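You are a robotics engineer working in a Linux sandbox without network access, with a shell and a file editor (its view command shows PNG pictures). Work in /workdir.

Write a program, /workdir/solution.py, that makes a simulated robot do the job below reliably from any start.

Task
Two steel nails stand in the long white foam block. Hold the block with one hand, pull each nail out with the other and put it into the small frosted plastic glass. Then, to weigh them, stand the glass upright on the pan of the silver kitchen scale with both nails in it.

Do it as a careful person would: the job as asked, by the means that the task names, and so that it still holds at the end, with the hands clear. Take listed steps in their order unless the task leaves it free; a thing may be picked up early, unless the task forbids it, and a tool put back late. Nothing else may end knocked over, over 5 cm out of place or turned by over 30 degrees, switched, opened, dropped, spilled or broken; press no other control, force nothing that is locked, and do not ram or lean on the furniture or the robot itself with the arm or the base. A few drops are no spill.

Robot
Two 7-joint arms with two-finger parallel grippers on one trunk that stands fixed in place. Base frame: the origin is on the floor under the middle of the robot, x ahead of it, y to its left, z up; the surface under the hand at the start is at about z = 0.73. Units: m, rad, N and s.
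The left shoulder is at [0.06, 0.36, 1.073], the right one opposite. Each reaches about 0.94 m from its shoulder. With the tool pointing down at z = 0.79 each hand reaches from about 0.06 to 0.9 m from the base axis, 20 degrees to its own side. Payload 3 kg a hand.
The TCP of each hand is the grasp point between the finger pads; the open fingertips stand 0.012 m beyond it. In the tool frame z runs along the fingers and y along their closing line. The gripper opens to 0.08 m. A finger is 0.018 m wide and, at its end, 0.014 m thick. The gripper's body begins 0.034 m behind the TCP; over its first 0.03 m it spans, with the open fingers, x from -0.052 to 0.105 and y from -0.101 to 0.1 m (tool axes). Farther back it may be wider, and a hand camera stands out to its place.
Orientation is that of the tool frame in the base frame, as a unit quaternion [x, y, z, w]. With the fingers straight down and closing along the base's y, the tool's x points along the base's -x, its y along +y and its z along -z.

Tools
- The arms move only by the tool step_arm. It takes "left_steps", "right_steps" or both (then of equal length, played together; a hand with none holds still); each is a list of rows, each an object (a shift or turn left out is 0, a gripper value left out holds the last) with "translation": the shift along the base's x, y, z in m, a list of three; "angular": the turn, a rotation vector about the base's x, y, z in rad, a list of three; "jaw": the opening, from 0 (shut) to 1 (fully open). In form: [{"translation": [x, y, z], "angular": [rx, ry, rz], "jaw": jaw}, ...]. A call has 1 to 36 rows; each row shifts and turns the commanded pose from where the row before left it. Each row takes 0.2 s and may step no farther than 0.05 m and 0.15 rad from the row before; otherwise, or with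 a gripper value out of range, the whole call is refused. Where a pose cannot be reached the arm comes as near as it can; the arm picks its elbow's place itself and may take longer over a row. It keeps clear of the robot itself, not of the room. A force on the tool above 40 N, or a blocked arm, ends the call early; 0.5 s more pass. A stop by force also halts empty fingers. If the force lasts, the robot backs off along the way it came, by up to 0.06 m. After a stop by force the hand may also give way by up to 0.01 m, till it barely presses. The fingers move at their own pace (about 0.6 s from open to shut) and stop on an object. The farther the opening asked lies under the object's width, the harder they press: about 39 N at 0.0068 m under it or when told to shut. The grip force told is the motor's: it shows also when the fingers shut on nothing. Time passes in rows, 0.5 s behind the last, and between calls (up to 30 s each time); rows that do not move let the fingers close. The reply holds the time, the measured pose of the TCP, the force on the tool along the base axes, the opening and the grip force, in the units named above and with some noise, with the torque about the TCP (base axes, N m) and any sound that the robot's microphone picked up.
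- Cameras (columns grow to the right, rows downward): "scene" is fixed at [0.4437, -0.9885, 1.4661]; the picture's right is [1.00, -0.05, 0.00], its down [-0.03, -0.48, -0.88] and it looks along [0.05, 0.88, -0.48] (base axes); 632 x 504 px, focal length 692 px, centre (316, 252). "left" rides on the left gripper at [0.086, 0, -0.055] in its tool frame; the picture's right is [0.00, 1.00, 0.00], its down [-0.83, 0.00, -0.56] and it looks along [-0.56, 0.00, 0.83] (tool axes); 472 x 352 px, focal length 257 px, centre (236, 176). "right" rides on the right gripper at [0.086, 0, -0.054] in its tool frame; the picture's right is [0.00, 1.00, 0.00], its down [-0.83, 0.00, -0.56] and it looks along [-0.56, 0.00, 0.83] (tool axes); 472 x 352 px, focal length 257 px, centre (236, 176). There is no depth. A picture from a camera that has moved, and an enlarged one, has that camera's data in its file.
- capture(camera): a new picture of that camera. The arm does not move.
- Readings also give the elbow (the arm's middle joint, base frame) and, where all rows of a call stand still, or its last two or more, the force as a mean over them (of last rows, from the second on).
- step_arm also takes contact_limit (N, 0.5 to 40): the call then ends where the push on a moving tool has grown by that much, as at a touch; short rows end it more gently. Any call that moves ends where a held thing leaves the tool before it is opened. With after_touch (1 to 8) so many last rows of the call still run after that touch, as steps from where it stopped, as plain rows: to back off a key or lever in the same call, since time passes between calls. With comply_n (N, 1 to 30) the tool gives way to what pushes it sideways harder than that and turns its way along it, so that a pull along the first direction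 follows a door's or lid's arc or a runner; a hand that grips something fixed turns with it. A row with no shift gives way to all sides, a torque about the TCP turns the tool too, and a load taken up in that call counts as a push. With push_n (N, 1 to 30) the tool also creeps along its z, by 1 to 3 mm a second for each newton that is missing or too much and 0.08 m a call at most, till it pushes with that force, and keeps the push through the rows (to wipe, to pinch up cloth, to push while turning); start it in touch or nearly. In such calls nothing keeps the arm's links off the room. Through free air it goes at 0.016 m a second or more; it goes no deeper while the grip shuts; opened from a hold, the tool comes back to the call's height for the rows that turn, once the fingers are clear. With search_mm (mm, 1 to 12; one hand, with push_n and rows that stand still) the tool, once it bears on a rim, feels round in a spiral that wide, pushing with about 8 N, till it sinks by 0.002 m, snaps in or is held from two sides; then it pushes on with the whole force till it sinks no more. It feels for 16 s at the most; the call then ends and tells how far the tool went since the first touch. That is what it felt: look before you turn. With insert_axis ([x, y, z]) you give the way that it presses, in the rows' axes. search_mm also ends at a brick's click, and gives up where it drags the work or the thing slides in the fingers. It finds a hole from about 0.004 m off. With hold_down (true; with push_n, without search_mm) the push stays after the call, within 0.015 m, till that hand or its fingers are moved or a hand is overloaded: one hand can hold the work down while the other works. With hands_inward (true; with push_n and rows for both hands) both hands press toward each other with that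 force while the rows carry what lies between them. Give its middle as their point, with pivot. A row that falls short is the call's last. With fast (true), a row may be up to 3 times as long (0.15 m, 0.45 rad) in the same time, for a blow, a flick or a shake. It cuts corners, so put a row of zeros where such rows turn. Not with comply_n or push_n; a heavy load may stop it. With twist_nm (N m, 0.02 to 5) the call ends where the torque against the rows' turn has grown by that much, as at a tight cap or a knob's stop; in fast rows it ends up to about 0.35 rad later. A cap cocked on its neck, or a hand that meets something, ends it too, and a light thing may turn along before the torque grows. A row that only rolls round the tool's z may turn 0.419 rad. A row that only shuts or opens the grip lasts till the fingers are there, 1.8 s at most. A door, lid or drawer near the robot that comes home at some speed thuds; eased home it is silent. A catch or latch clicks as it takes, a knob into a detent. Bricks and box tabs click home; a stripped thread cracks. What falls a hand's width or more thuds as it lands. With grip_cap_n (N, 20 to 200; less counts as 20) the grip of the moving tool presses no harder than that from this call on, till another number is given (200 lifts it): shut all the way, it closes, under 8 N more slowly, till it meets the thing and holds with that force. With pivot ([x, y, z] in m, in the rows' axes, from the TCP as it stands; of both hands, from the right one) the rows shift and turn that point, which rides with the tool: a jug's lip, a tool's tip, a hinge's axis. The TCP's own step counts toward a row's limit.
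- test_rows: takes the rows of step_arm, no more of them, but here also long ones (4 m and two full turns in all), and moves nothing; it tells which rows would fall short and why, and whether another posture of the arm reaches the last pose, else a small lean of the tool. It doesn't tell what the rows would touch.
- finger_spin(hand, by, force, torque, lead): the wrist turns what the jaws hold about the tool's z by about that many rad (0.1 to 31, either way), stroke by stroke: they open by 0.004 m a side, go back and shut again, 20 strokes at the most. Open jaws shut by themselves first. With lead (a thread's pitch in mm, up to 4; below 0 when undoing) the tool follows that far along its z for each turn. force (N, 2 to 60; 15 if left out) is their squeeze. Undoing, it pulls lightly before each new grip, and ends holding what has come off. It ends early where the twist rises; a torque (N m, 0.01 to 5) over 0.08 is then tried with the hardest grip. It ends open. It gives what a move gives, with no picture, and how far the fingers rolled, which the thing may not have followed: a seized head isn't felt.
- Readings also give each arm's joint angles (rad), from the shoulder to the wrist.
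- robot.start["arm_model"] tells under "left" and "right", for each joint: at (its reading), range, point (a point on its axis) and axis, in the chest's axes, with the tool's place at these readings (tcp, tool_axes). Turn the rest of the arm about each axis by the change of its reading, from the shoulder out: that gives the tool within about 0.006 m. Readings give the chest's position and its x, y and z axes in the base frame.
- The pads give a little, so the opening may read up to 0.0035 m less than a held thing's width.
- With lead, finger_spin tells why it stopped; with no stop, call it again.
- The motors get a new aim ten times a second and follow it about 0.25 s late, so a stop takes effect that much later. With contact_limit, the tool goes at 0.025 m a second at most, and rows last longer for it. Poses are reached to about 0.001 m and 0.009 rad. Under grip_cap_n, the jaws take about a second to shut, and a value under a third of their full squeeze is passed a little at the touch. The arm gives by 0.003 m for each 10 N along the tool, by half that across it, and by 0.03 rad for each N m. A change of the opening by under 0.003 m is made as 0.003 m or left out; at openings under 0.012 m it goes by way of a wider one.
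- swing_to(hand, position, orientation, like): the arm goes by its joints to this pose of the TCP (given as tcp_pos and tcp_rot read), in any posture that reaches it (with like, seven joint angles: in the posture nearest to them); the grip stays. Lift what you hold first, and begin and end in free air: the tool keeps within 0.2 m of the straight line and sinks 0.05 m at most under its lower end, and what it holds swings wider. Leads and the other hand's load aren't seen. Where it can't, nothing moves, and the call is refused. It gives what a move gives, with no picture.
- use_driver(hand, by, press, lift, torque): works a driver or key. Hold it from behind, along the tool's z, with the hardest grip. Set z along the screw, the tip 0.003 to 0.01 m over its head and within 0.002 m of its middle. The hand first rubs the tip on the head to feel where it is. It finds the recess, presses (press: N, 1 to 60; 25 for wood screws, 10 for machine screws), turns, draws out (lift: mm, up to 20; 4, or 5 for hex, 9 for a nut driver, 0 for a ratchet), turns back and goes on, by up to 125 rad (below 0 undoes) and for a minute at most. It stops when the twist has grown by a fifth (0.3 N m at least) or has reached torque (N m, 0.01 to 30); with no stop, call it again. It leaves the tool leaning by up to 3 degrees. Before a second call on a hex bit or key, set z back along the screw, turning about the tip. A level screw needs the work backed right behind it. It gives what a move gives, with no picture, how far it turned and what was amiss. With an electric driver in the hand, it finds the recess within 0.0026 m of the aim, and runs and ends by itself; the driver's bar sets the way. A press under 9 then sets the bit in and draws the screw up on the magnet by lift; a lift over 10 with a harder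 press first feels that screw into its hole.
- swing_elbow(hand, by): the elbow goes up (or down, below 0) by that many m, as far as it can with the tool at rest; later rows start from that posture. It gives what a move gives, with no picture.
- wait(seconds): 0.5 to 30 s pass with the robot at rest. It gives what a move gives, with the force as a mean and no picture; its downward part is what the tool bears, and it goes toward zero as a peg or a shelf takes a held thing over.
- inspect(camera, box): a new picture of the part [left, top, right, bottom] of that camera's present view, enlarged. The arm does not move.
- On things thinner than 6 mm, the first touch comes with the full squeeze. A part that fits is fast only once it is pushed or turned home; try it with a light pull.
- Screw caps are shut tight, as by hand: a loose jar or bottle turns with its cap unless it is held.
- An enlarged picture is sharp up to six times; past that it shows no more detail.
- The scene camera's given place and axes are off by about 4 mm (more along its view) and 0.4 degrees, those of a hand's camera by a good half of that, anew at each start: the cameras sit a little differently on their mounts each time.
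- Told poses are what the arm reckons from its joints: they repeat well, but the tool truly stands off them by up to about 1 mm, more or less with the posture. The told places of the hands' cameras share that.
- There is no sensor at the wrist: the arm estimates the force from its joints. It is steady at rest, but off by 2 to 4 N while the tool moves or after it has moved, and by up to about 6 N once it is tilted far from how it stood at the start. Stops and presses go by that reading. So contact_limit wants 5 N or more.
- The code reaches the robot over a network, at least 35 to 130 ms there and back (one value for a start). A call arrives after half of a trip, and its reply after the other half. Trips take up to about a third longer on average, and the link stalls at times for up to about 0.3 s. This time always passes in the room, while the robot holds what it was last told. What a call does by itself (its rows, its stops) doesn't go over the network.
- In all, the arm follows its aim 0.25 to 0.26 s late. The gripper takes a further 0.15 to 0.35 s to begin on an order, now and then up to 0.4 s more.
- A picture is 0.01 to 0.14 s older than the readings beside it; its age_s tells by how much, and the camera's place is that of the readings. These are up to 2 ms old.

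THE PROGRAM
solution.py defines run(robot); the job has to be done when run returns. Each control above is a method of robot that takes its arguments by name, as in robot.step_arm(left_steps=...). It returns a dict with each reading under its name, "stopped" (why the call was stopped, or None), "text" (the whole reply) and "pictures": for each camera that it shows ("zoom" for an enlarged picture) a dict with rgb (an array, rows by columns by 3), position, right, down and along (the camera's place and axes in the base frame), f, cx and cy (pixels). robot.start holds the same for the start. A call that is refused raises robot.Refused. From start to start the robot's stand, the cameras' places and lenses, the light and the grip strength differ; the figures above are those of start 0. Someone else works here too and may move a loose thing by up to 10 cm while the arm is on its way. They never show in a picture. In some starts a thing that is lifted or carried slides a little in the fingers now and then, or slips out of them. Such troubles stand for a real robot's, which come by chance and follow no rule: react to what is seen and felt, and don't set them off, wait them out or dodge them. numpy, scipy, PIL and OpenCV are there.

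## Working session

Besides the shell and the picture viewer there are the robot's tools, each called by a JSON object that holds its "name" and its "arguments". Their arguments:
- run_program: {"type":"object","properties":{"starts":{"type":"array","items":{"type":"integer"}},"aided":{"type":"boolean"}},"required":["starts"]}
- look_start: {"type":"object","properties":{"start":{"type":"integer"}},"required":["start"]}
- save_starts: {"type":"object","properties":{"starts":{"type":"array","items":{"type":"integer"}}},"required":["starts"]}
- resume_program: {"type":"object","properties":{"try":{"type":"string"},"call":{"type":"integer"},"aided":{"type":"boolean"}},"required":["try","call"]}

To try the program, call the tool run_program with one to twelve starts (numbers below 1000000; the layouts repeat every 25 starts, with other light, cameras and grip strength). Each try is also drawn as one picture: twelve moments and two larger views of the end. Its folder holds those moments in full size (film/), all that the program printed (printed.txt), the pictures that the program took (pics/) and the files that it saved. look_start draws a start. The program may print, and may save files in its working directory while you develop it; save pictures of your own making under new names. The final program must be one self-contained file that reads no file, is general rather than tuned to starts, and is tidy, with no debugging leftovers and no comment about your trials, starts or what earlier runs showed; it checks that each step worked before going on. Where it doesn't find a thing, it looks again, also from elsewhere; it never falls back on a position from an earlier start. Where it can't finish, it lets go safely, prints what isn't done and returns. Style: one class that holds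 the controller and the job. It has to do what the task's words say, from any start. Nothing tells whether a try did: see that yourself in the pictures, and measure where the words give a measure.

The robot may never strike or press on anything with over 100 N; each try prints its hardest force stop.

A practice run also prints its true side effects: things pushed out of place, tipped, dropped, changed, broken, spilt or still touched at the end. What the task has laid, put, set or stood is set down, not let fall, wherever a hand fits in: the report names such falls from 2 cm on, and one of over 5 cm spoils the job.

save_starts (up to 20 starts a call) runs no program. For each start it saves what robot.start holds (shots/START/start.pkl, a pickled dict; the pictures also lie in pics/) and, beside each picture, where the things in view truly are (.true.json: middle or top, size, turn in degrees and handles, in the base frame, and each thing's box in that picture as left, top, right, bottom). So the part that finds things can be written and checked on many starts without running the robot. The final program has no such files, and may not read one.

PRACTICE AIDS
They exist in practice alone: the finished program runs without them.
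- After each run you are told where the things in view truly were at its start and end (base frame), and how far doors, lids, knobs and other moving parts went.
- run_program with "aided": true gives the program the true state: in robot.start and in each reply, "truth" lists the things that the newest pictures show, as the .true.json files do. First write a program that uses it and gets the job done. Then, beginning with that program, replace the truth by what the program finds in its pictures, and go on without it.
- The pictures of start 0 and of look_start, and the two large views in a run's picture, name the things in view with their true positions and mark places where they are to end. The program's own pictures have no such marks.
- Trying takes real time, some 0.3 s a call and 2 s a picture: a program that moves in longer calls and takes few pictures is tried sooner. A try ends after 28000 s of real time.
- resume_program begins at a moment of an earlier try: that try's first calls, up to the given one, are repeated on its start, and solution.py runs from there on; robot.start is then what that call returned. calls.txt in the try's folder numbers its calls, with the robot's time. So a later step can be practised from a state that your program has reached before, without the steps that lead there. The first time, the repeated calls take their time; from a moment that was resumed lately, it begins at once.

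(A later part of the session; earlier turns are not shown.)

```bash
cd /workdir && for s in 20005 20535 21171; do echo "== $s"; awk '/release_block>jaw/{f=1} f' runs/036_start$s/log.txt | grep -v "pic " | cut -c1-165 | head -34; done; for d in runs/036_*; do echo "$d $(grep -c 'FALSE' $d/log.txt) loosen $(grep -c 'loosen_nail>jaw' $d/log.txt) counts $(grep 'count_nails [0-9]' $d/log.txt | awk '{printf $2}') none $(grep -c 'find_glass None' $d/log.txt) $(grep -c 'thud' $d/log.txt) $(grep 'pull_nail>close_puller' $d/log.txt | awk '{for(i=1;i<=NF;i++) if($i=="w") printf "%s ", $(i+1)}')"; done
```

```text
== 20005
71.0 l weigh>release_block>jaw [0.626 0.153 0.8  ] -0/38 w 0.0797/0.0797 g 0.0/0.0 F [0.8, 0.5, 1.0]  
72.2 l weigh>release_block>move [0.576 0.153 0.86 ] -0/38 w 0.0797/0.0797 g 0.0/0.0 F [1.6, -0.4, 1.2]  
73.7 l weigh>release_block>move [0.576 0.303 0.901] -0/38 w 0.0797/0.0797 g 0.2/0.0 F [1.8, 0.8, 1.9]  
77.0 l park>travel>move [0.501 0.339 1.03 ] -0/-0 w 0.0797/0.0797 g 0.1/0.1 F [-0.4, 0.4, -0.4]  
81.0 l first_sight>travel>move [0.417 0.265 1.043] -85/15 w 0.0797/0.0797 g 0.0/0.1 F [-0.2, -0.3, 1.5]  
         find_scale [0.4277, 0.0715, -0.1307]
83.1 r first_sight>travel>move [0.658 0.006 1.066] 185/-34 w 0.0797/0.0797 g 0.0/0.0 F [1.0, 1.2, -0.9]  
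         find_block [0.7967, 0.0973, -1.2125]
         find_glass [0.748, -0.0, 0.73]
         roomiest [0.748, -0.0, 0.783, 107.621, 0.0]
86.6 r come_down_on_glass>travel>move [0.749 0.    0.95 ] 108/-0 w 0.0797/0.0797 g 0.0/0.1 F [0.3, 0.8, -0.7]  
87.7 r come_down_on_glass>travel>move [0.747 0.    0.9  ] 108/-0 w 0.0797/0.0797 g 0.1/0.1 F [-1.2, -0.2, -0.3]  
         find_block [0.7976, 0.0986, -1.3334]
         find_glass [0.749, -0.0005, 0.73]
89.5 r come_down_on_glass>travel>move [ 0.749 -0.     0.83 ] 108/0 w 0.0797/0.0797 g 0.0/0.1 F [0.5, 0.4, 0.8]  
         find_block None
         find_glass [0.7485, -0.0005, 0.73]
92.4 r come_down_on_glass>travel>move [ 0.749 -0.001  0.783] 107/-0 w 0.0797/0.0797 g 0.1/0.1 F [-0.4, 0.4, -0.4]  
94.1 r close_on_glass>close_puller>jaw [ 0.749 -0.001  0.783] 107/-0 w 0.0797/0.0598 g 0.0/0.1 F [-0.2, 0.5, -0.3]  
95.9 r close_on_glass>close_puller>jaw [ 0.749 -0.001  0.783] 107/-0 w 0.0797/0.0552 g 0.0/8.3 F [-0.3, 0.5, -0.5]  
97.1 l first_sight>travel>move [0.405 0.337 1.043] -85/15 w 0.0797/0.0552 g 0.1/8.2 F [-0.2, -0.4, -1.7]  
         find_scale [0.4276, 0.0696, -0.2227]
         scale_has_moved False
99.9 r carry_glass>move_to_height>move [ 0.749 -0.001  0.865] 107/-0 w 0.0797/0.0552 g 0.2/8.3 F [-1.0, 1.2, -1.0]  
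104.2 r weigh>carry_glass>move [0.411 0.071 0.865] 107/-0 w 0.0797/0.0552 g 0.0/8.4 F [0.0, 1.2, 1.1]  
         find_scale [0.4276, 0.0691, -0.2522]
         scale_has_moved False
106.5 r set_down>move_to_height>move [0.41  0.072 0.831] 107/0 w 0.0797/0.0552 g 0.1/8.1 F [1.1, 1.3, -0.7]  
109.6 r set_down>move_to_height>move [0.41  0.072 0.801] 107/0 w 0.0797/0.0552 g 0.0/8.2 F [-1.2, -1.0, 2.3] stopped in row 11 (right hand): the force on the tool ch
   FALSE move right [  0.41    0.072   0.798 107.246   0.092] 0.003
111.4 r put_glass_down>open_puller>jaw [0.41  0.072 0.801] 107/0 w 0.0797/0.0799 g 0.1/0.1 F [-0.5, 1.0, 1.1]  
113.1 r open_puller>move_to_height>move [0.411 0.071 0.9  ] 107/-0 w 0.0797/0.0799 g 0.0/0.0 F [-0.5, 1.1, 0.4]  
114.3 r count_nails_in_glass>travel>move [0.41  0.071 0.951] 107/0 w 0.0797/0.0799 g 0.0/0.0 F [0.1, 2.3, 0.0]  
118.6 r count_nails_in_glass>travel>move [0.385 0.039 0.95 ] 231/-34 w 0.0797/0.0799 g 0.0/0.0 F [-0.8, -0.5, -0.7]  
== 20535
62.3 l weigh>release_block>jaw [0.625 0.049 0.801] 0/38 w 0.0799/0.0799 g 0.0/0.0 F [1.1, 1.3, -2.7]  
63.4 l weigh>release_block>move [0.574 0.049 0.861] 0/38 w 0.0799/0.0799 g 0.2/0.1 F [0.2, 1.5, -2.8]  
64.7 l weigh>release_block>move [0.575 0.198 0.902] 0/38 w 0.0799/0.0799 g 0.0/0.0 F [-0.5, -0.5, -2.8]  
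67.1 l park>travel>move [0.498 0.34  1.03 ] 0/0 w 0.0799/0.0799 g 0.2/0.0 F [1.8, -1.8, -3.2]  
70.2 l first_sight>travel>move [0.417 0.265 1.043] -85/15 w 0.0799/0.0799 g 0.2/0.0 F [2.5, 1.2, -1.9]  
         find_scale [0.4267, -0.0327, 0.01]
72.2 r first_sight>travel>move [ 0.659 -0.089  1.067] 178/-34 w 0.0799/0.0799 g 0.0/0.1 F [1.7, -0.5, -1.1]  
         find_block [0.7692, -0.0207, 0.8666]
         find_glass [0.7515, -0.1005, 0.73]
         roomiest [0.751, -0.101, 0.792, 100.57, 0.0]
75.4 r come_down_on_glass>travel>move [ 0.752 -0.1    0.95 ] 100/-0 w 0.0799/0.0799 g 0.0/0.1 F [1.3, -0.1, -0.4]  
76.4 r come_down_on_glass>travel>move [ 0.751 -0.1    0.9  ] 101/-0 w 0.0799/0.0799 g 0.1/0.2 F [1.6, 0.1, -0.8]  
         find_block [0.7676, -0.0204, 0.8847]
         find_glass [0.75, -0.1015, 0.73]
78.1 r come_down_on_glass>travel>move [ 0.75  -0.102  0.839] 101/0 w 0.0799/0.0799 g 0.1/0.0 F [1.3, 0.3, -1.6]  
         find_block None
         find_glass [0.75, -0.1015, 0.73]
80.8 r come_down_on_glass>travel>move [ 0.75  -0.102  0.792] 101/-0 w 0.0799/0.0799 g 0.0/0.0 F [1.9, -0.9, -1.2]  
82.5 r close_on_glass>close_puller>jaw [ 0.75  -0.102  0.792] 101/-0 w 0.0799/0.0597 g 0.1/0.0 F [1.7, -0.7, -1.1]  
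84.3 r close_on_glass>close_puller>jaw [ 0.75  -0.102  0.792] 101/-0 w 0.0799/0.0545 g 0.1/13.5 F [1.7, -0.9, -1.1]  
85.0 l first_sight>travel>move [0.404 0.232 1.043] -85/15 w 0.0799/0.0545 g 0.0/13.8 F [1.5, 1.1, -1.5]  
         find_scale [0.4266, -0.0335, 0.0783]
         scale_has_moved False
88.0 r carry_glass>move_to_height>move [ 0.75  -0.102  0.896] 101/-0 w 0.0799/0.0545 g 0.0/13.5 F [1.9, 0.4, -3.0]  
92.1 r weigh>carry_glass>move [ 0.408 -0.033  0.896] 101/-0 w 0.0799/0.0545 g 0.0/13.7 F [4.0, -1.0, -1.0]  
         find_scale [0.4272, -0.0333, 0.0123]
         scale_has_moved False
95.1 r set_down>move_to_height>move [ 0.408 -0.034  0.841] 101/0 w 0.0799/0.0545 g 0.0/14.0 F [1.3, 0.5, -1.9]  
98.2 r set_down>move_to_height>move [ 0.408 -0.033  0.81 ] 101/0 w 0.0799/0.0545 g 0.0/13.2 F [0.2, -0.6, -1.7] stopped in row 12 (right hand): the force on the tool
   FALSE move right [  0.408  -0.034   0.807 100.55    0.161] 0.003
100.3 r put_glass_down>open_puller>jaw [ 0.408 -0.033  0.81 ] 101/0 w 0.0799/0.0795 g 0.1/0.0 F [0.5, -0.5, -1.8]  
101.9 r open_puller>move_to_height>move [ 0.408 -0.034  0.9  ] 101/0 w 0.0799/0.0795 g 0.1/0.1 F [1.9, -0.2, -2.9]  
103.0 r count_nails_in_glass>travel>move [ 0.408 -0.033  0.95 ] 101/-0 w 0.0799/0.0795 g 0.1/0.0 F [0.7, 0.6, -3.7]  
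107.0 r count_nails_in_glass>travel>move [ 0.378 -0.061  0.95 ] 223/-34 w 0.0799/0.0795 g 0.0/0.1 F [2.7, -0.3, -1.6]  
== 21171
59.1 l weigh>release_block>jaw [0.627 0.149 0.8  ] 0/38 w 0.08/0.0794 g 0.1/0.0 F [-0.4, 1.3, -0.5]  
60.8 l weigh>release_block>move [0.578 0.148 0.861] 0/38 w 0.08/0.0794 g 0.2/0.1 F [2.2, 1.3, 0.0]  
62.9 l weigh>release_block>move [0.576 0.299 0.9  ] 0/38 w 0.08/0.0794 g 0.0/0.1 F [1.3, 1.7, -0.3]  
65.5 l park>travel>move [0.498 0.339 1.03 ] -0/0 w 0.08/0.0794 g 0.1/0.0 F [1.4, 0.3, -0.6]  
68.5 l first_sight>travel>move [0.418 0.266 1.042] -85/15 w 0.08/0.0794 g 0.1/0.1 F [2.4, 3.6, -1.1]  
         find_scale [0.4297, 0.0677, -0.3264]
70.3 r first_sight>travel>move [0.659 0.007 1.066] 185/-34 w 0.08/0.0794 g 0.0/0.0 F [0.8, -1.1, -2.5]  
         find_block [0.8394, 0.1084, -0.3148]
         find_glass [0.75, -0.0005, 0.73]
         roomiest [0.75, -0.001, 0.783, 107.52, 0.0]
73.5 r come_down_on_glass>travel>move [ 0.75  -0.     0.951] 108/-0 w 0.08/0.0794 g 0.0/0.1 F [-1.6, -0.4, 0.9]  
74.4 r come_down_on_glass>travel>move [ 0.749 -0.     0.901] 108/-0 w 0.08/0.0794 g 0.1/0.1 F [1.0, -1.4, -0.1]  
         find_block [0.8408, 0.1115, -0.3341]
         find_glass [0.751, -0.001, 0.73]
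76.0 r come_down_on_glass>travel>move [ 0.752 -0.001  0.829] 108/0 w 0.08/0.0794 g 0.1/0.1 F [-1.7, -1.3, 1.2]  
         find_block None
         find_glass [0.751, -0.001, 0.73]
78.6 r come_down_on_glass>travel>move [ 0.751 -0.001  0.784] 107/-0 w 0.08/0.0794 g 0.1/0.1 F [-0.2, -0.8, 0.2]  
80.4 r close_on_glass>close_puller>jaw [ 0.751 -0.001  0.784] 107/-0 w 0.08/0.0595 g 0.0/0.0 F [-0.2, -0.8, 0.3]  
82.1 r close_on_glass>close_puller>jaw [ 0.751 -0.001  0.784] 107/-0 w 0.08/0.0554 g 0.1/6.9 F [-0.1, -1.0, 0.7]  
83.2 l first_sight>travel>move [0.406 0.332 1.043] -85/15 w 0.08/0.0554 g 0.0/7.1 F [1.4, 1.7, 1.0]  
         find_scale [0.4302, 0.0683, 0.356]
         scale_has_moved False
84.6 r carry_glass>move_to_height>move [ 0.751 -0.     0.813] 107/-0 w 0.08/0.0554 g 0.0/7.1 F [-0.2, -0.8, -0.2]  
88.7 r weigh>carry_glass>move [0.41  0.068 0.813] 107/-0 w 0.08/0.0554 g 0.2/7.6 F [1.4, 0.4, -0.8]  
         find_scale [0.4308, 0.0662, 0.1825]
         scale_has_moved False
90.6 r set_down>move_to_height>move [0.411 0.068 0.802] 107/-0 w 0.08/0.0554 g 0.1/7.0 F [0.5, 0.4, 1.5] stopped in row 5 (right hand): the force on the tool changed
   FALSE move right [  0.41    0.068   0.799 107.246  -0.068] 0.003
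92.3 r put_glass_down>open_puller>jaw [0.411 0.068 0.802] 107/-0 w 0.08/0.08 g 0.1/0.0 F [0.5, 0.2, 1.7]  
93.9 r open_puller>move_to_height>move [0.41  0.068 0.9  ] 107/0 w 0.08/0.08 g 0.0/0.1 F [-1.4, -1.9, -1.5]  
95.1 r count_nails_in_glass>travel>move [0.411 0.067 0.95 ] 107/-0 w 0.08/0.08 g 0.0/0.0 F [0.7, -1.0, -2.1]  
99.3 r count_nails_in_glass>travel>move [0.385 0.037 0.95 ] 231/-34 w 0.08/0.08 g 0.1/0.0 F [1.5, -1.7, -0.2]  
100.2 r count_nails_in_glass>travel>move [0.385 0.037 0.921] 231/-34 w 0.08/0.08 g 0.0/0.0 F [-0.7, 0.2, 0.3]  
runs/036_start20005 1 loosen 2 counts 122 none 0 0 0.043/0.0026 0.043/0.0024 
runs/036_start20111 1 loosen 0 counts 122 none 0 0 0.0429/0.0027 0.0429/0.0025 
runs/036_start20217 1 loosen 0 counts 122 none 0 0 0.0426/0.0027 0.0426/0.0024 
runs/036_start20323 1 loosen 0 counts 122 none 0 0 0.0429/0.0027 0.0429/0.0023 
runs/036_start20429 1 loosen 0 counts 122 none 0 0 0.0429/0.0024 0.0429/0.0024 
runs/036_start20535 1 loosen 0 counts 122 none 0 0 0.0413/0.0026 0.0413/0.0026 
runs/036_start20641 1 loosen 0 counts 122 none 0 0 0.0433/0.0023 0.0433/0.0023 
runs/036_start20747 1 loosen 0 counts 122 none 0 0 0.0432/0.0022 0.0432/0.0025 
runs/036_start20853 1 loosen 0 counts 122 none 0 0 0.043/0.0025 0.043/0.0025 
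runs/036_start20959 1 loosen 0 counts 122 none 0 0 0.0427/0.0025 0.0427/0.0025 
runs/036_start21065 1 loosen 0 counts 122 none 0 0 0.0412/0.0025 0.0412/0.0021 
runs/036_start21171 1 loosen 0 counts 122 none 0 0 0.0432/0.0022 0.0432/0.0026 
```

View /workdir/runs/036_start20005/film.png

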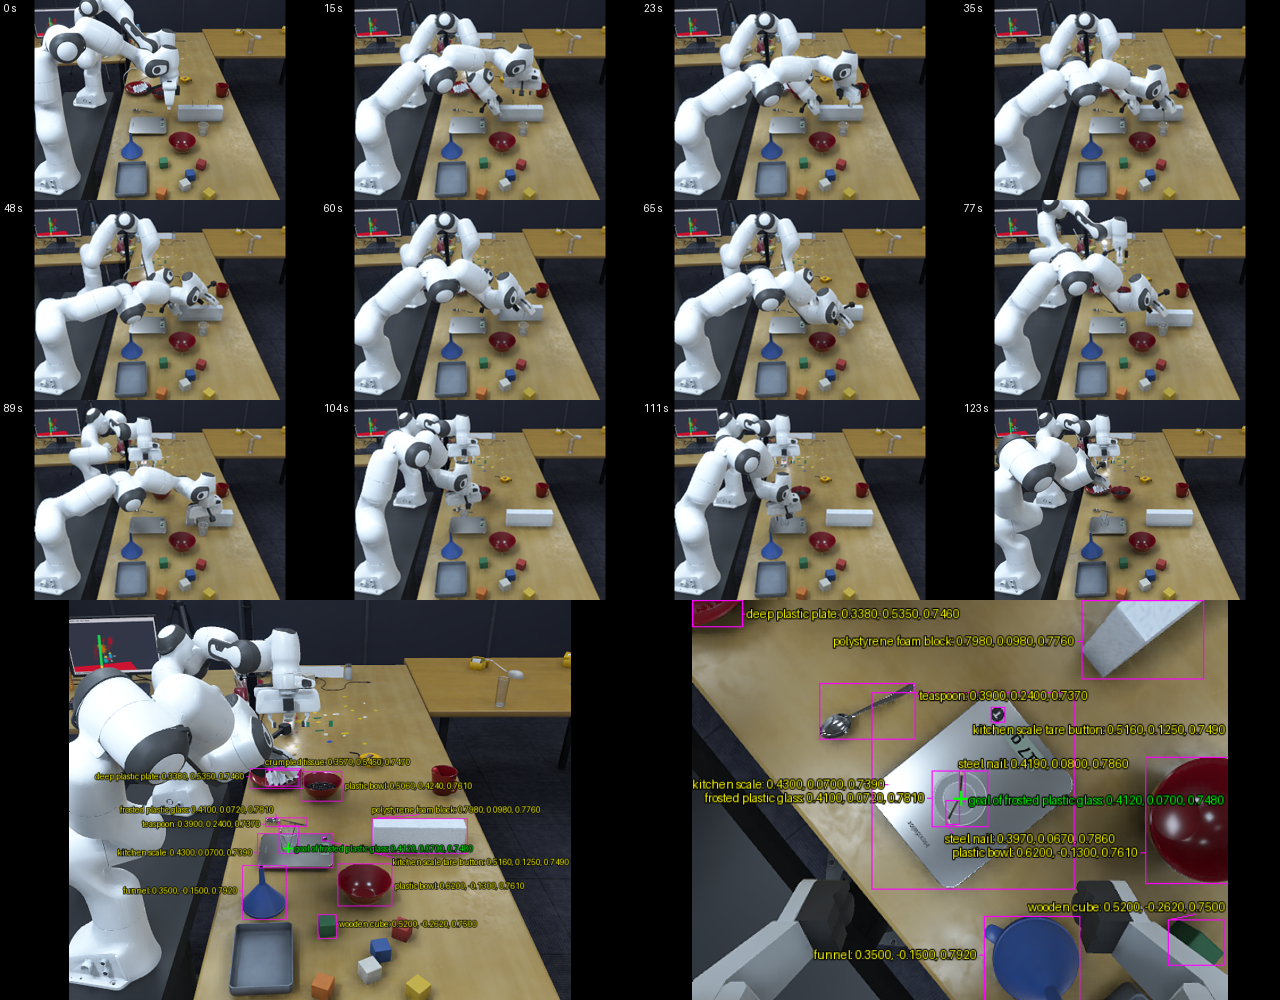

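```bash
cd /workdir && cat build.sh && sh build.sh final && wc -l solution.py && sed -n 1,420p solution.py
```

```text
cd /workdir
if [ "$1" = final ]; then cat src/head.py src/job.py > solution.py; else cat src/head.py src/job.py src/tail.py $1 > solution.py; fi
python3 -c "import ast;ast.parse(open('solution.py').read())" && python3 -m pyflakes solution.py 2>/dev/null; wc -l solution.py
1187 solution.py
1187 solution.py
"""Pull two nails out of a foam block, put them into the glass and stand the glass on the kitchen scale.

A pose is [x, y, z, yaw, lean]: the place of the TCP in m, then in degrees the heading of the hand and how
far its fingers lean from straight down towards that heading. A slab is a thing's [x, y, yaw] on the table.
A view is a picture of a hand camera, split into layers that can be sampled at points of the room.
"""
from contextlib import suppress

import cv2
import numpy as np
from scipy.ndimage import uniform_filter1d
from scipy.optimize import minimize
from scipy.spatial.transform import Rotation

# The robot.
SIDE = {'left': 1, 'right': -1}
OTHER = {'left': 'right', 'right': 'left'}
SHOULDER = {'left': np.array([0.06, 0.36]), 'right': np.array([0.06, -0.36])}
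CAMERA_PLACE = np.array([0.086, 0.0, -0.055])
CAMERA_AIM = np.array([-0.562, 0.0, 0.827])
OPEN = 0.08

# The work.
TABLE = 0.73
BENCH = ((0.22, 1.05), (-0.65, 0.65))
BLOCK = (0.272, 0.050, 0.093)
BLOCK_TOP = TABLE + BLOCK[2]
NAILS, NAIL_LENGTH, NAIL_SHOWING = 2, 0.073, 0.048
GLASS_RADIUS, GLASS_FOOT, GLASS_HEIGHT, GLASS_FLOOR = 0.028, 0.019, 0.066, 0.0035
GLASS = (2 * GLASS_RADIUS, 2 * GLASS_RADIUS, GLASS_HEIGHT)
SCALE = (0.220, 0.170, 0.018)
PAN_TOP = TABLE + SCALE[2]
PAN_OFFSET, DISPLAY_OFFSET = -0.018, 0.085
CLUTTER_TOP = TABLE + 0.07
MAP_STEP = 0.004
UP = np.array([0.0, 0.0, 1.0])


# ---------------------------------------------------------------------------------------------- geometry

def heading(degrees):
    angle = np.radians(degrees)
    return np.stack([np.cos(angle), np.sin(angle), np.zeros_like(angle)], -1)


def bearing(start, end):
    return np.degrees(np.arctan2(end[1] - start[1], end[0] - start[0]))


def wrap(degrees, period=360):
    return (degrees + period / 2) % period - period / 2


def apart(one, other):
    """The distance on the table."""
    return np.linalg.norm(np.asarray(one)[..., :2] - np.asarray(other)[..., :2], axis=-1)


def at_height(points, z):
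    xy = np.asarray(points, float)[..., :2]
    return np.concatenate([xy, np.full(xy.shape[:-1] + (1,), z)], -1)


def grid(xs, ys, step):
    return np.stack(np.meshgrid(np.arange(xs[0], xs[1] + 1e-9, step), np.arange(ys[0], ys[1] + 1e-9, step),
                                indexing='ij'), -1)


def around(point, reach):
    return (point[0] - reach, point[0] + reach), (point[1] - reach, point[1] + reach)


def laid_on(slab, offsets):
    """The places that lie so far along and across from the middle of a slab [x, y, yaw]."""
    return slab[:2] + np.asarray(offsets) @ heading(slab[2] + np.array([0, 90]))[:, :2]


def offsets_on(slab, places):
    return (np.asarray(places)[..., :2] - slab[:2]) @ heading(slab[2] + np.array([0, 90]))[:, :2].T


def covers(slab, size, places, margin=0.0):
    return (abs(offsets_on(slab, places)) < np.divide(size[:2], 2) + margin).all(-1)


def pose_at(point, z, yaw, lean):
    return np.array([point[0], point[1], z, yaw, lean], float)


def shifted(pose, shift):
    return pose + np.append(shift, (0, 0))


def tool_axes(pose):
    return Rotation.from_euler('ZY', (pose[3], -pose[4]), degrees=True).as_matrix() * (-1, 1, -1)


def viewpoint(target, z, yaw, lean, distance):
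    """The pose at which the hand camera looks straight at the target from that far."""
    pose = pose_at(target, z, yaw, lean)
    return shifted(pose, -tool_axes(pose) @ (CAMERA_PLACE + distance * CAMERA_AIM))


def read_axes(readings, hand):
    return Rotation.from_quat(readings[hand + '_tcp_rot']).as_matrix()


def balls_along(capsules):
    """Rows [x, y, z, radius] that fill capsules (one end, other end, radius)."""
    return np.vstack([np.linspace((*a, r), (*b, r), int(3 * np.linalg.norm(np.subtract(b, a)) / r) + 2)
                      for a, b, r in capsules])


def hand_shape(tcp, axes, opening):
    """Balls that cover the fingers, and balls that cover the rest of a hand."""
    half = opening / 2
    fingers = balls_along([((0, s * (half + 0.007), 0.004), (0, s * (half + 0.007), -0.004), 0.0135) for s in (-1, 1)]
                          + [((0, s * (half + 0.013), -0.011), (0, s * (half + 0.03), -0.036), 0.016) for s in (-1, 1)])
    body = balls_along([((0, -0.07, -0.07), (0, 0.07, -0.07), 0.05), ((-0.035, 0, -0.06), (0.09, 0, -0.07), 0.035),
                        ((0, 0, -0.11), (0, 0, -0.25), 0.07)])
    return [np.column_stack([tcp + part[:, :3] @ axes.T, part[:, 3]]) for part in (fingers, body)]


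def arm_shape(readings, hand):
    """Balls that cover the fingers, the rest of the hand and the forearm as they stand."""
    tcp, axes = np.array(readings[hand + '_tcp_pos']), read_axes(readings, hand)
    forearm = balls_along([(tcp - 0.21 * axes[:, 2], readings[hand + '_elbow'], 0.11)])
    return hand_shape(tcp, axes, readings[hand + '_gripper_width']) + [forearm]


def underside(pose, opening):
    """Points on the sides of a hand that may face the bench: palm, fingers' edges, wrist and camera."""
    palm = np.vstack([grid((-0.052, 0.105), (-0.03, 0.03), 0.01).reshape(-1, 2),
                      grid((-0.035, 0.035), (-0.1, 0.1), 0.01).reshape(-1, 2)])
    fingers = [(x, side * (opening / 2 + np.interp(z, (-0.034, -0.005), (0.044, 0.014))), z)
               for x in (-0.009, 0.009) for side in (-1, 1) for z in np.linspace(-0.034, 0.012, 8)]
    wrist = [(-0.055, y, z) for y in (-0.04, 0, 0.04) for z in np.linspace(-0.2, -0.06, 8)]
    camera = [(x, y, z) for x, z in ((0.115, -0.05), (0.125, -0.065), (0.125, -0.09)) for y in (-0.03, 0, 0.03)]
    return pose[:3] + np.vstack([at_height(palm, -0.034), fingers, wrist, camera]) @ tool_axes(pose).T


def depths(relief, points):
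    """How far the points lie under a map of the heights on the bench."""
    cells = np.rint((points[..., :2] - np.transpose(BENCH)[0]) / MAP_STEP).astype(int)
    cells = cells.clip(0, np.subtract(relief.shape, 1))
    return relief[cells[..., 0], cells[..., 1]] - points[..., 2]


# ------------------------------------------------------------------------------------------------ vision

def project(view, points):
    local = (np.asarray(points, float) - view['position']) @ view['axes']
    return local[..., :2] / np.maximum(local[..., 2:], 1e-3) * view['f'] + view['centre']


def sample(view, layer, points):
    """The layer's values at these points of the room; nan where they are not seen."""
    pixels = np.clip(project(view, points), -9, 9999).astype(np.float32)
    count = pixels.size // 2
    rows = np.resize(pixels, (count // 1024 + 1, 1024, 2))
    values = cv2.remap(view[layer], rows, None, cv2.INTER_LINEAR, borderValue=np.nan)
    return values.ravel()[:count].reshape(pixels.shape[:-1])


def pixel_size(view, points):
    middle = np.reshape(points, (-1, 3)).mean(0)
    return max((middle - view['position']) @ view['axes'][:, 2], 0.03) / view['f']


def mount_error(view, readings, hand):
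    """How far off its told place the camera seems, judged by the seams between the fingers and their dark pads."""
    tcp, axes = np.array(readings[hand + '_tcp_pos']), read_axes(readings, hand)
    half = readings[hand + '_gripper_width'] / 2
    cell = grid((0.002, 0.017), (-0.004, 0.019), 0.0002)
    errors = []
    for side in (-1, 1):
        face = np.stack([np.full(cell.shape[:2], 0.009), side * (half + cell[..., 0]), cell[..., 1]], -1)
        patch = sample(view, 'grey', tcp + face @ axes.T)
        seam = patch[10:] - patch[:-10]
        row = seam[:, :35].mean(1).argmax()
        level = seam[row, :35].mean()
        if not np.isfinite(seam).all() or level < 0.2:
            return np.zeros(3)
        end = np.cumsum(seam[row] - level / 2).argmax()
        errors.append((0, side * (cell[row + 5, 0, 0] - 0.0095), cell[0, end, 1] - 0.0098))
    error, ray = axes @ np.mean(errors, 0), tcp - view['position']
    return error - ray * (error @ ray) / (ray @ ray)


def hidden_by(view, balls, width, height):
    pixels = grid((2, height - 1), (2, width - 1), 4)[..., ::-1]
    rays = at_height((pixels - view['centre']) / view['f'], 1) @ view['axes'].T
    rays /= np.linalg.norm(rays, axis=-1, keepdims=True)
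    middles = balls[:, :3] - view['position']
    hidden = ((middles ** 2).sum(1) - np.maximum(rays @ middles.T, 0) ** 2 < balls[:, 3] ** 2).any(-1)
    return cv2.resize(hidden.astype(np.uint8), (width, height), interpolation=cv2.INTER_NEAREST) > 0


def make_view(picture, readings, hand):
    rgb = cv2.GaussianBlur(np.asarray(picture['rgb'], np.float32), (0, 0), 0.7)
    red, green, blue = np.moveaxis(rgb, 2, 0)
    grey = rgb.mean(2)
    view = {'position': np.array(picture['position']), 'f': picture['f'],
            'axes': np.column_stack([picture['right'], picture['down'], picture['along']]),
            'centre': np.array([picture['cx'], picture['cy']]), 'grey': np.log(grey + 20)}
    view['position'] -= mount_error(view, readings, hand)
    robot = np.vstack(arm_shape(readings, hand)[:1] + arm_shape(readings, OTHER[hand]))
    hidden = hidden_by(view, robot, *grey.shape[::-1])

    warm = (red - blue) / (red + blue + 10)
    vivid = np.ptp(rgb, axis=2) / (rgb.max(2) + rgb.min(2) + 10)
    wood = (warm > 0.12) & (green > 0.65 * red) & ~hidden
    wood_warm, wood_grey = (np.median(warm[wood]), np.median(grey[wood])) if wood.sum() > 500 else (0.25, 120)
    neutral = np.minimum(wood_warm - 0.15 - warm, 0.2 - vivid) / 0.07
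    layers = {'neutral': np.clip(neutral, -1, 1),
              'white': np.clip(np.minimum(neutral, (grey / wood_grey - 0.6) / 0.15), -1, 1),
              'wood': (neutral < 0) & (warm > 0.03) & (green > 0.62 * red) & (green < red),
              'coloured': (green < 0.55 * red) | (warm < -0.2) | (grey < 0.4 * wood_grey),
              'green': (green - (red + blue) / 2) / (grey + 10),
              'red': np.log(red + 20) - np.log(blue + 20) / 2,
              'blue': np.log(blue + 20), 'grey': view['grey']}
    view.update({name: np.where(hidden, np.nan, layer).astype(np.float32) for name, layer in layers.items()})
    return view


def footprint(view, layer, places, heights):
    """+1 where a thing of that colour could stand between these heights, -1 where none can, 0 where unseen."""
    values = np.array([sample(view, layer, at_height(places, z)) for z in heights])
    lowest = np.nan_to_num(values, nan=1).min(0)
    return np.where(np.isnan(values).any(0), np.minimum(lowest, 0), lowest)


def rough_slabs(view, layer, size, heights, region=BENCH):
    """The likeliest slabs of that size and colour."""
    step = 0.005
    places = grid(*region, step)
    plan = footprint(view, layer, places, heights).astype(np.float32)
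    cell = grid(*around((0, 0), step * np.ceil((np.hypot(*size[:2]) / 2 + 0.02) / step)), step)
    best, best_yaw = np.full(plan.shape, -9.0), np.zeros(plan.shape)
    for yaw in range(-90, 90, 4):
        depth = np.minimum(size[0] / 2 - abs(cell @ heading(yaw)[:2]), size[1] / 2 - abs(cell @ heading(yaw + 90)[:2]))
        inside, outside = (depth > 0) & (depth < 0.025), (depth < 0) & (depth > -0.015)
        kernel = (inside / inside.sum() - outside / outside.sum()).astype(np.float32)
        score = cv2.filter2D(plan, -1, kernel, borderType=cv2.BORDER_CONSTANT)
        best_yaw[score > best] = yaw
        best = np.maximum(best, score)
    for _ in range(4):
        peak = np.unravel_index(best.argmax(), best.shape)
        best[apart(places, places[peak]) < 0.1] = -9
        yield np.append(places[peak], best_yaw[peak])


def fit_slab(view, layer, size, heights, guess):
    """The slab near the guess, the contrast of its two sides and two ends, and the share of it in that colour."""
    spread = np.linspace(-0.42, 0.42, 24)[:, None]
    normals = np.array([(0, -1), (0, 1), (-1, 0), (1, 0)])[:, None]
    rim = (normals / 2 + spread * normals[..., ::-1]) * size[:2]
    units = np.array([0.004, 0.004, 2.0])

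    def contrast(slab, depths):
        steps = np.reshape(depths, (-1, 1, 1, 1)) * normals
        inner, outer = (footprint(view, layer, laid_on(slab, rim + s * steps), heights) for s in (-1, 1))
        return (inner - outer).mean((0, 2)) / 2

    change = minimize(lambda c: -contrast(guess + c * units, (0.001, 0.003, 0.005)).mean(), np.zeros(3),
                      method='Nelder-Mead', options={'initial_simplex': np.eye(4, 3, -1), 'xatol': 0.02}).x
    slab = guess + change * units
    inside = footprint(view, layer, laid_on(slab, grid(*around((0, 0), 0.38), 0.04) * size[:2]), heights)
    return slab, contrast(slab, 0.008), (inside > 0).sum() / max((inside != 0).sum(), 1)


def find_block(view):
    """The foam block as a slab, its yaw pointing away from the robot."""
    shape = 'white', BLOCK, (TABLE, BLOCK_TOP)
    for guess in rough_slabs(view, *shape):
        block, edges, filled = fit_slab(view, *shape, guess)
        if edges[:2].min() > 0.45 and edges[2:].max() > 0.5 and filled > 0.93:
            return np.append(block[:2], wrap(block[2], 180))
    return None


def find_scale(view):
    """The scale as a slab, its yaw pointing to the green display that tells it from other grey things."""
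    shape = 'neutral', SCALE, (PAN_TOP - 0.006, PAN_TOP)
    display = grid((-0.009, 0.009), (-0.025, 0.025), 0.002) + (DISPLAY_OFFSET, 0)
    for guess in rough_slabs(view, *shape):
        scale, edges, filled = fit_slab(view, *shape, guess)
        ends = [np.nan_to_num(sample(view, 'green', at_height(laid_on(scale, s * display), PAN_TOP))).mean()
                for s in (-1, 1)]
        if np.sort(edges)[1] > 0.4 and filled > 0.8 and max(ends) > 0.025 and np.ptp(ends) > 0.02:
            return scale + (0, 0, 180 * np.argmin(ends))
    return None


def find_clutter(view):
    """A map of the places on the bench where no bare table is seen."""
    bare = [sample(view, 'wood', at_height(grid(*BENCH, MAP_STEP), TABLE + z)) > 0.5 for z in (0.02, 0.05)]
    return cv2.morphologyEx((~bare[0] & ~bare[1]).astype(np.uint8), cv2.MORPH_OPEN, np.ones((5, 5))) > 0


def ridge(view, points, normals, width):
    """How much brighter each point is than its neighbours to the one side and to the other."""
    middle = sample(view, 'blue', points)
    return np.array([middle - sample(view, 'blue', points + s * width * normals) for s in (-1, 1)])


def fit_rim(view, guess, z):
    """The bright ring near the guess: its brightness, its middle and whether enough of it shows to be a rim."""
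    spokes = heading(np.arange(0, 360, 7.5))
    middles = at_height(grid(*around(guess, 0.003), 0.0005).reshape(-1, 1, 2), z)
    radii = GLASS_RADIUS * np.array([0.97, 1.0, 1.03]).reshape(-1, 1, 1, 1)
    light = ridge(view, middles + radii * spokes, spokes, max(0.0025, 2.2 * pixel_size(view, middles)))
    brightness = np.nan_to_num(np.clip(light.mean(0), -0.1, 0.3)).mean(-1)
    size, place = np.unravel_index(brightness.argmax(), brightness.shape)
    ring, middle = np.maximum(light.min(0), -light.max(0))[size, place], middles[place, 0]
    seen = np.isfinite(ring)
    inside = np.nan_to_num(sample(view, 'coloured', middle + 0.7 * GLASS_RADIUS * spokes)).mean()
    whole = seen.mean() > 0.45 and (ring[seen] > 0.02).mean() > 0.5 and inside < 0.4
    return brightness[size, place] / max(seen.mean(), 0.7), middle[:2], whole


def find_glass(view, floor=TABLE, region=BENCH):
    """The middle of the glass's foot, if it stands upright at that height. Its rim shows less well on steel."""
    step = 0.0015
    places = grid(*region, step)
    plan = sample(view, 'blue', at_height(places, floor + GLASS_HEIGHT))
    bright = cv2.morphologyEx(np.nan_to_num(plan), cv2.MORPH_TOPHAT,
                              cv2.getStructuringElement(cv2.MORPH_ELLIPSE, (5, 5)))
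    bright = np.minimum(bright, 0.12) * cv2.erode(np.isfinite(plan).astype(np.uint8), np.ones((5, 5)))
    off = abs(np.linalg.norm(grid(*around((0, 0), 0.036), step), axis=-1) - GLASS_RADIUS)
    on, beside = off < 0.0013, (off > 0.003) & (off < 0.007)
    kernel = (on / on.sum() - beside / beside.sum()).astype(np.float32)
    score = cv2.filter2D(bright.astype(np.float32), -1, kernel, borderType=cv2.BORDER_CONSTANT)
    best, glass = 0.1 if floor == TABLE else 0.06, None
    for _ in range(10):
        peak = places[np.unravel_index(score.argmax(), score.shape)]
        score[apart(places, peak) < 0.008] = -1
        brightness, middle, whole = fit_rim(view, peak, floor + GLASS_HEIGHT)
        if whole and brightness > best:
            best, glass = brightness, at_height(middle, floor)
    return glass


def find_lying_glass(view, region):
    """The glass as a slab, if it lies on the table, its yaw pointing from its mouth to its foot."""
    shape = 'neutral', (GLASS_HEIGHT + 0.012, GLASS_RADIUS + GLASS_FOOT), (TABLE + GLASS_RADIUS - 0.004,)
    half = grid((0.008, 0.032), (-0.032, 0.032), 0.002)
    for guess in rough_slabs(view, *shape, region):
        glass, edges, filled = fit_slab(view, *shape, guess)
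        widths = [0.066 * (footprint(view, 'neutral', laid_on(glass, s * half), shape[2]) > 0).mean() for s in (-1, 1)]
        if edges.min() > 0.5 and filled > 0.93 and np.ptp(widths) > 0.002:
            return glass + (0, 0, 180 * np.argmax(widths))
    return None


def darkness(view, points, directions):
    """From 0 to 1, how plainly each point lies on a thin dark line that runs in its direction."""
    across = np.cross(directions, points - view['position'])
    across /= np.linalg.norm(across, axis=-1, keepdims=True) + 1e-9
    dark = -ridge(view, points, across, max(0.0028, 2.5 * pixel_size(view, points))).max(0)
    return np.nan_to_num(np.clip(dark / 0.25, 0, 1))


def find_standing_nails(view, places):
    """Those of the places on the block's top from which a dark shaft rises, the plainest first."""
    feet = at_height(places, BLOCK_TOP).reshape(-1, 3)
    slope = max(apart(feet.mean(0), view['position']) / (view['position'][2] - BLOCK_TOP), 0.1)

    def dark(heights):
        return darkness(view, feet[:, None] + heights[:, None] * UP, UP).mean(1)

    shaft = dark(np.linspace(0.001, NAIL_SHOWING - 0.008, 24))
    foot = dark(np.linspace(0.0005, 0.004, 4) / slope) - dark(-np.linspace(0.001, 0.005, 4) / slope)
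    score = np.where((shaft > 0.3) & (foot > 0.3), shaft + foot / 2, 0)
    nails = []
    while score.max() > 0 and len(nails) < NAILS:
        distance = apart(feet, feet[score.argmax()])
        nails.append(feet[(distance < 0.003) & (score > score.max() - 0.08), :2].mean(0))
        score[distance < 0.02] = 0
    return nails


def find_lying_nail(view, relief, middle, reach):
    """A nail on the table as a slab: a dull line of its length, with bare wood on both sides."""
    cell = grid(*around((0, 0), reach), 0.001)
    inner = (abs(cell) < reach - 0.014).all(-1)
    length = round(1000 * NAIL_LENGTH)
    best, nail = 0.8, None
    for yaw in range(-90, 90, 3):
        places = at_height(laid_on(np.append(middle[:2], yaw), cell), TABLE + 0.001)
        plan, wood = sample(view, 'red', places), sample(view, 'wood', places) * (depths(relief, places) < 0)
        plan = np.mean([np.roll(plan, along, 0) for along in range(-3, 4)], 0)
        dip = np.minimum(np.roll(plan, 5, 1), np.roll(plan, -5, 1)) - plan
        line = np.nan_to_num(np.clip((dip - 0.01) / 0.03, 0, 1))
        bare = inner * np.nan_to_num(np.prod([np.roll(wood, across, 1) for across in (-12, -8, -4, 4, 8, 12)], 0))
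        beyond = cv2.dilate(uniform_filter1d(line, 16, 0), np.ones((1, 5)))
        goes_on = np.maximum(np.roll(beyond, length // 2 + 14, 0), np.roll(beyond, -length // 2 - 14, 0))
        score = uniform_filter1d(bare * (line + np.nan_to_num(dip).clip(0, 0.2) / 2), length, 0) - goes_on / 2
        if score.max() > best:
            best, nail = score.max(), at_height(places[np.unravel_index(score.argmax(), score.shape)], yaw)
    return nail


def count_nails(view, glass):
    """How many separate dark lines run from the glass's floor up to its rim."""
    tips = grid(*around(glass, GLASS_FOOT), 0.002).reshape(-1, 2)
    tips = at_height(tips[apart(tips, glass) < GLASS_FOOT - 0.002], glass[2] + GLASS_FLOOR)
    heads = glass + GLASS_HEIGHT * UP + (GLASS_RADIUS - 0.003) * heading(np.arange(0, 360, 3.0))
    lines = (heads[None] - tips[:, None]).reshape(-1, 1, 3)
    points = np.repeat(tips, len(heads), 0)[:, None] + np.linspace(0.12, 0.88, 20)[:, None] * lines
    seen_at = project(view, points) * pixel_size(view, points)
    length = apart(seen_at[:, 0], seen_at[:, -1])
    dark = darkness(view, points, lines) * (length[:, None] > 0.012)
    for count in range(NAILS):
        shown = dark.mean(1)
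        if shown.max() <= 0.6:
            return count
        best = (shown + 5 * length * (shown > 0.6)).argmax()
        start, run = seen_at[best, 0], seen_at[best, -1] - seen_at[best, 0]
        share = np.clip((seen_at - start) @ run / (run @ run), 0, 1.3)
```

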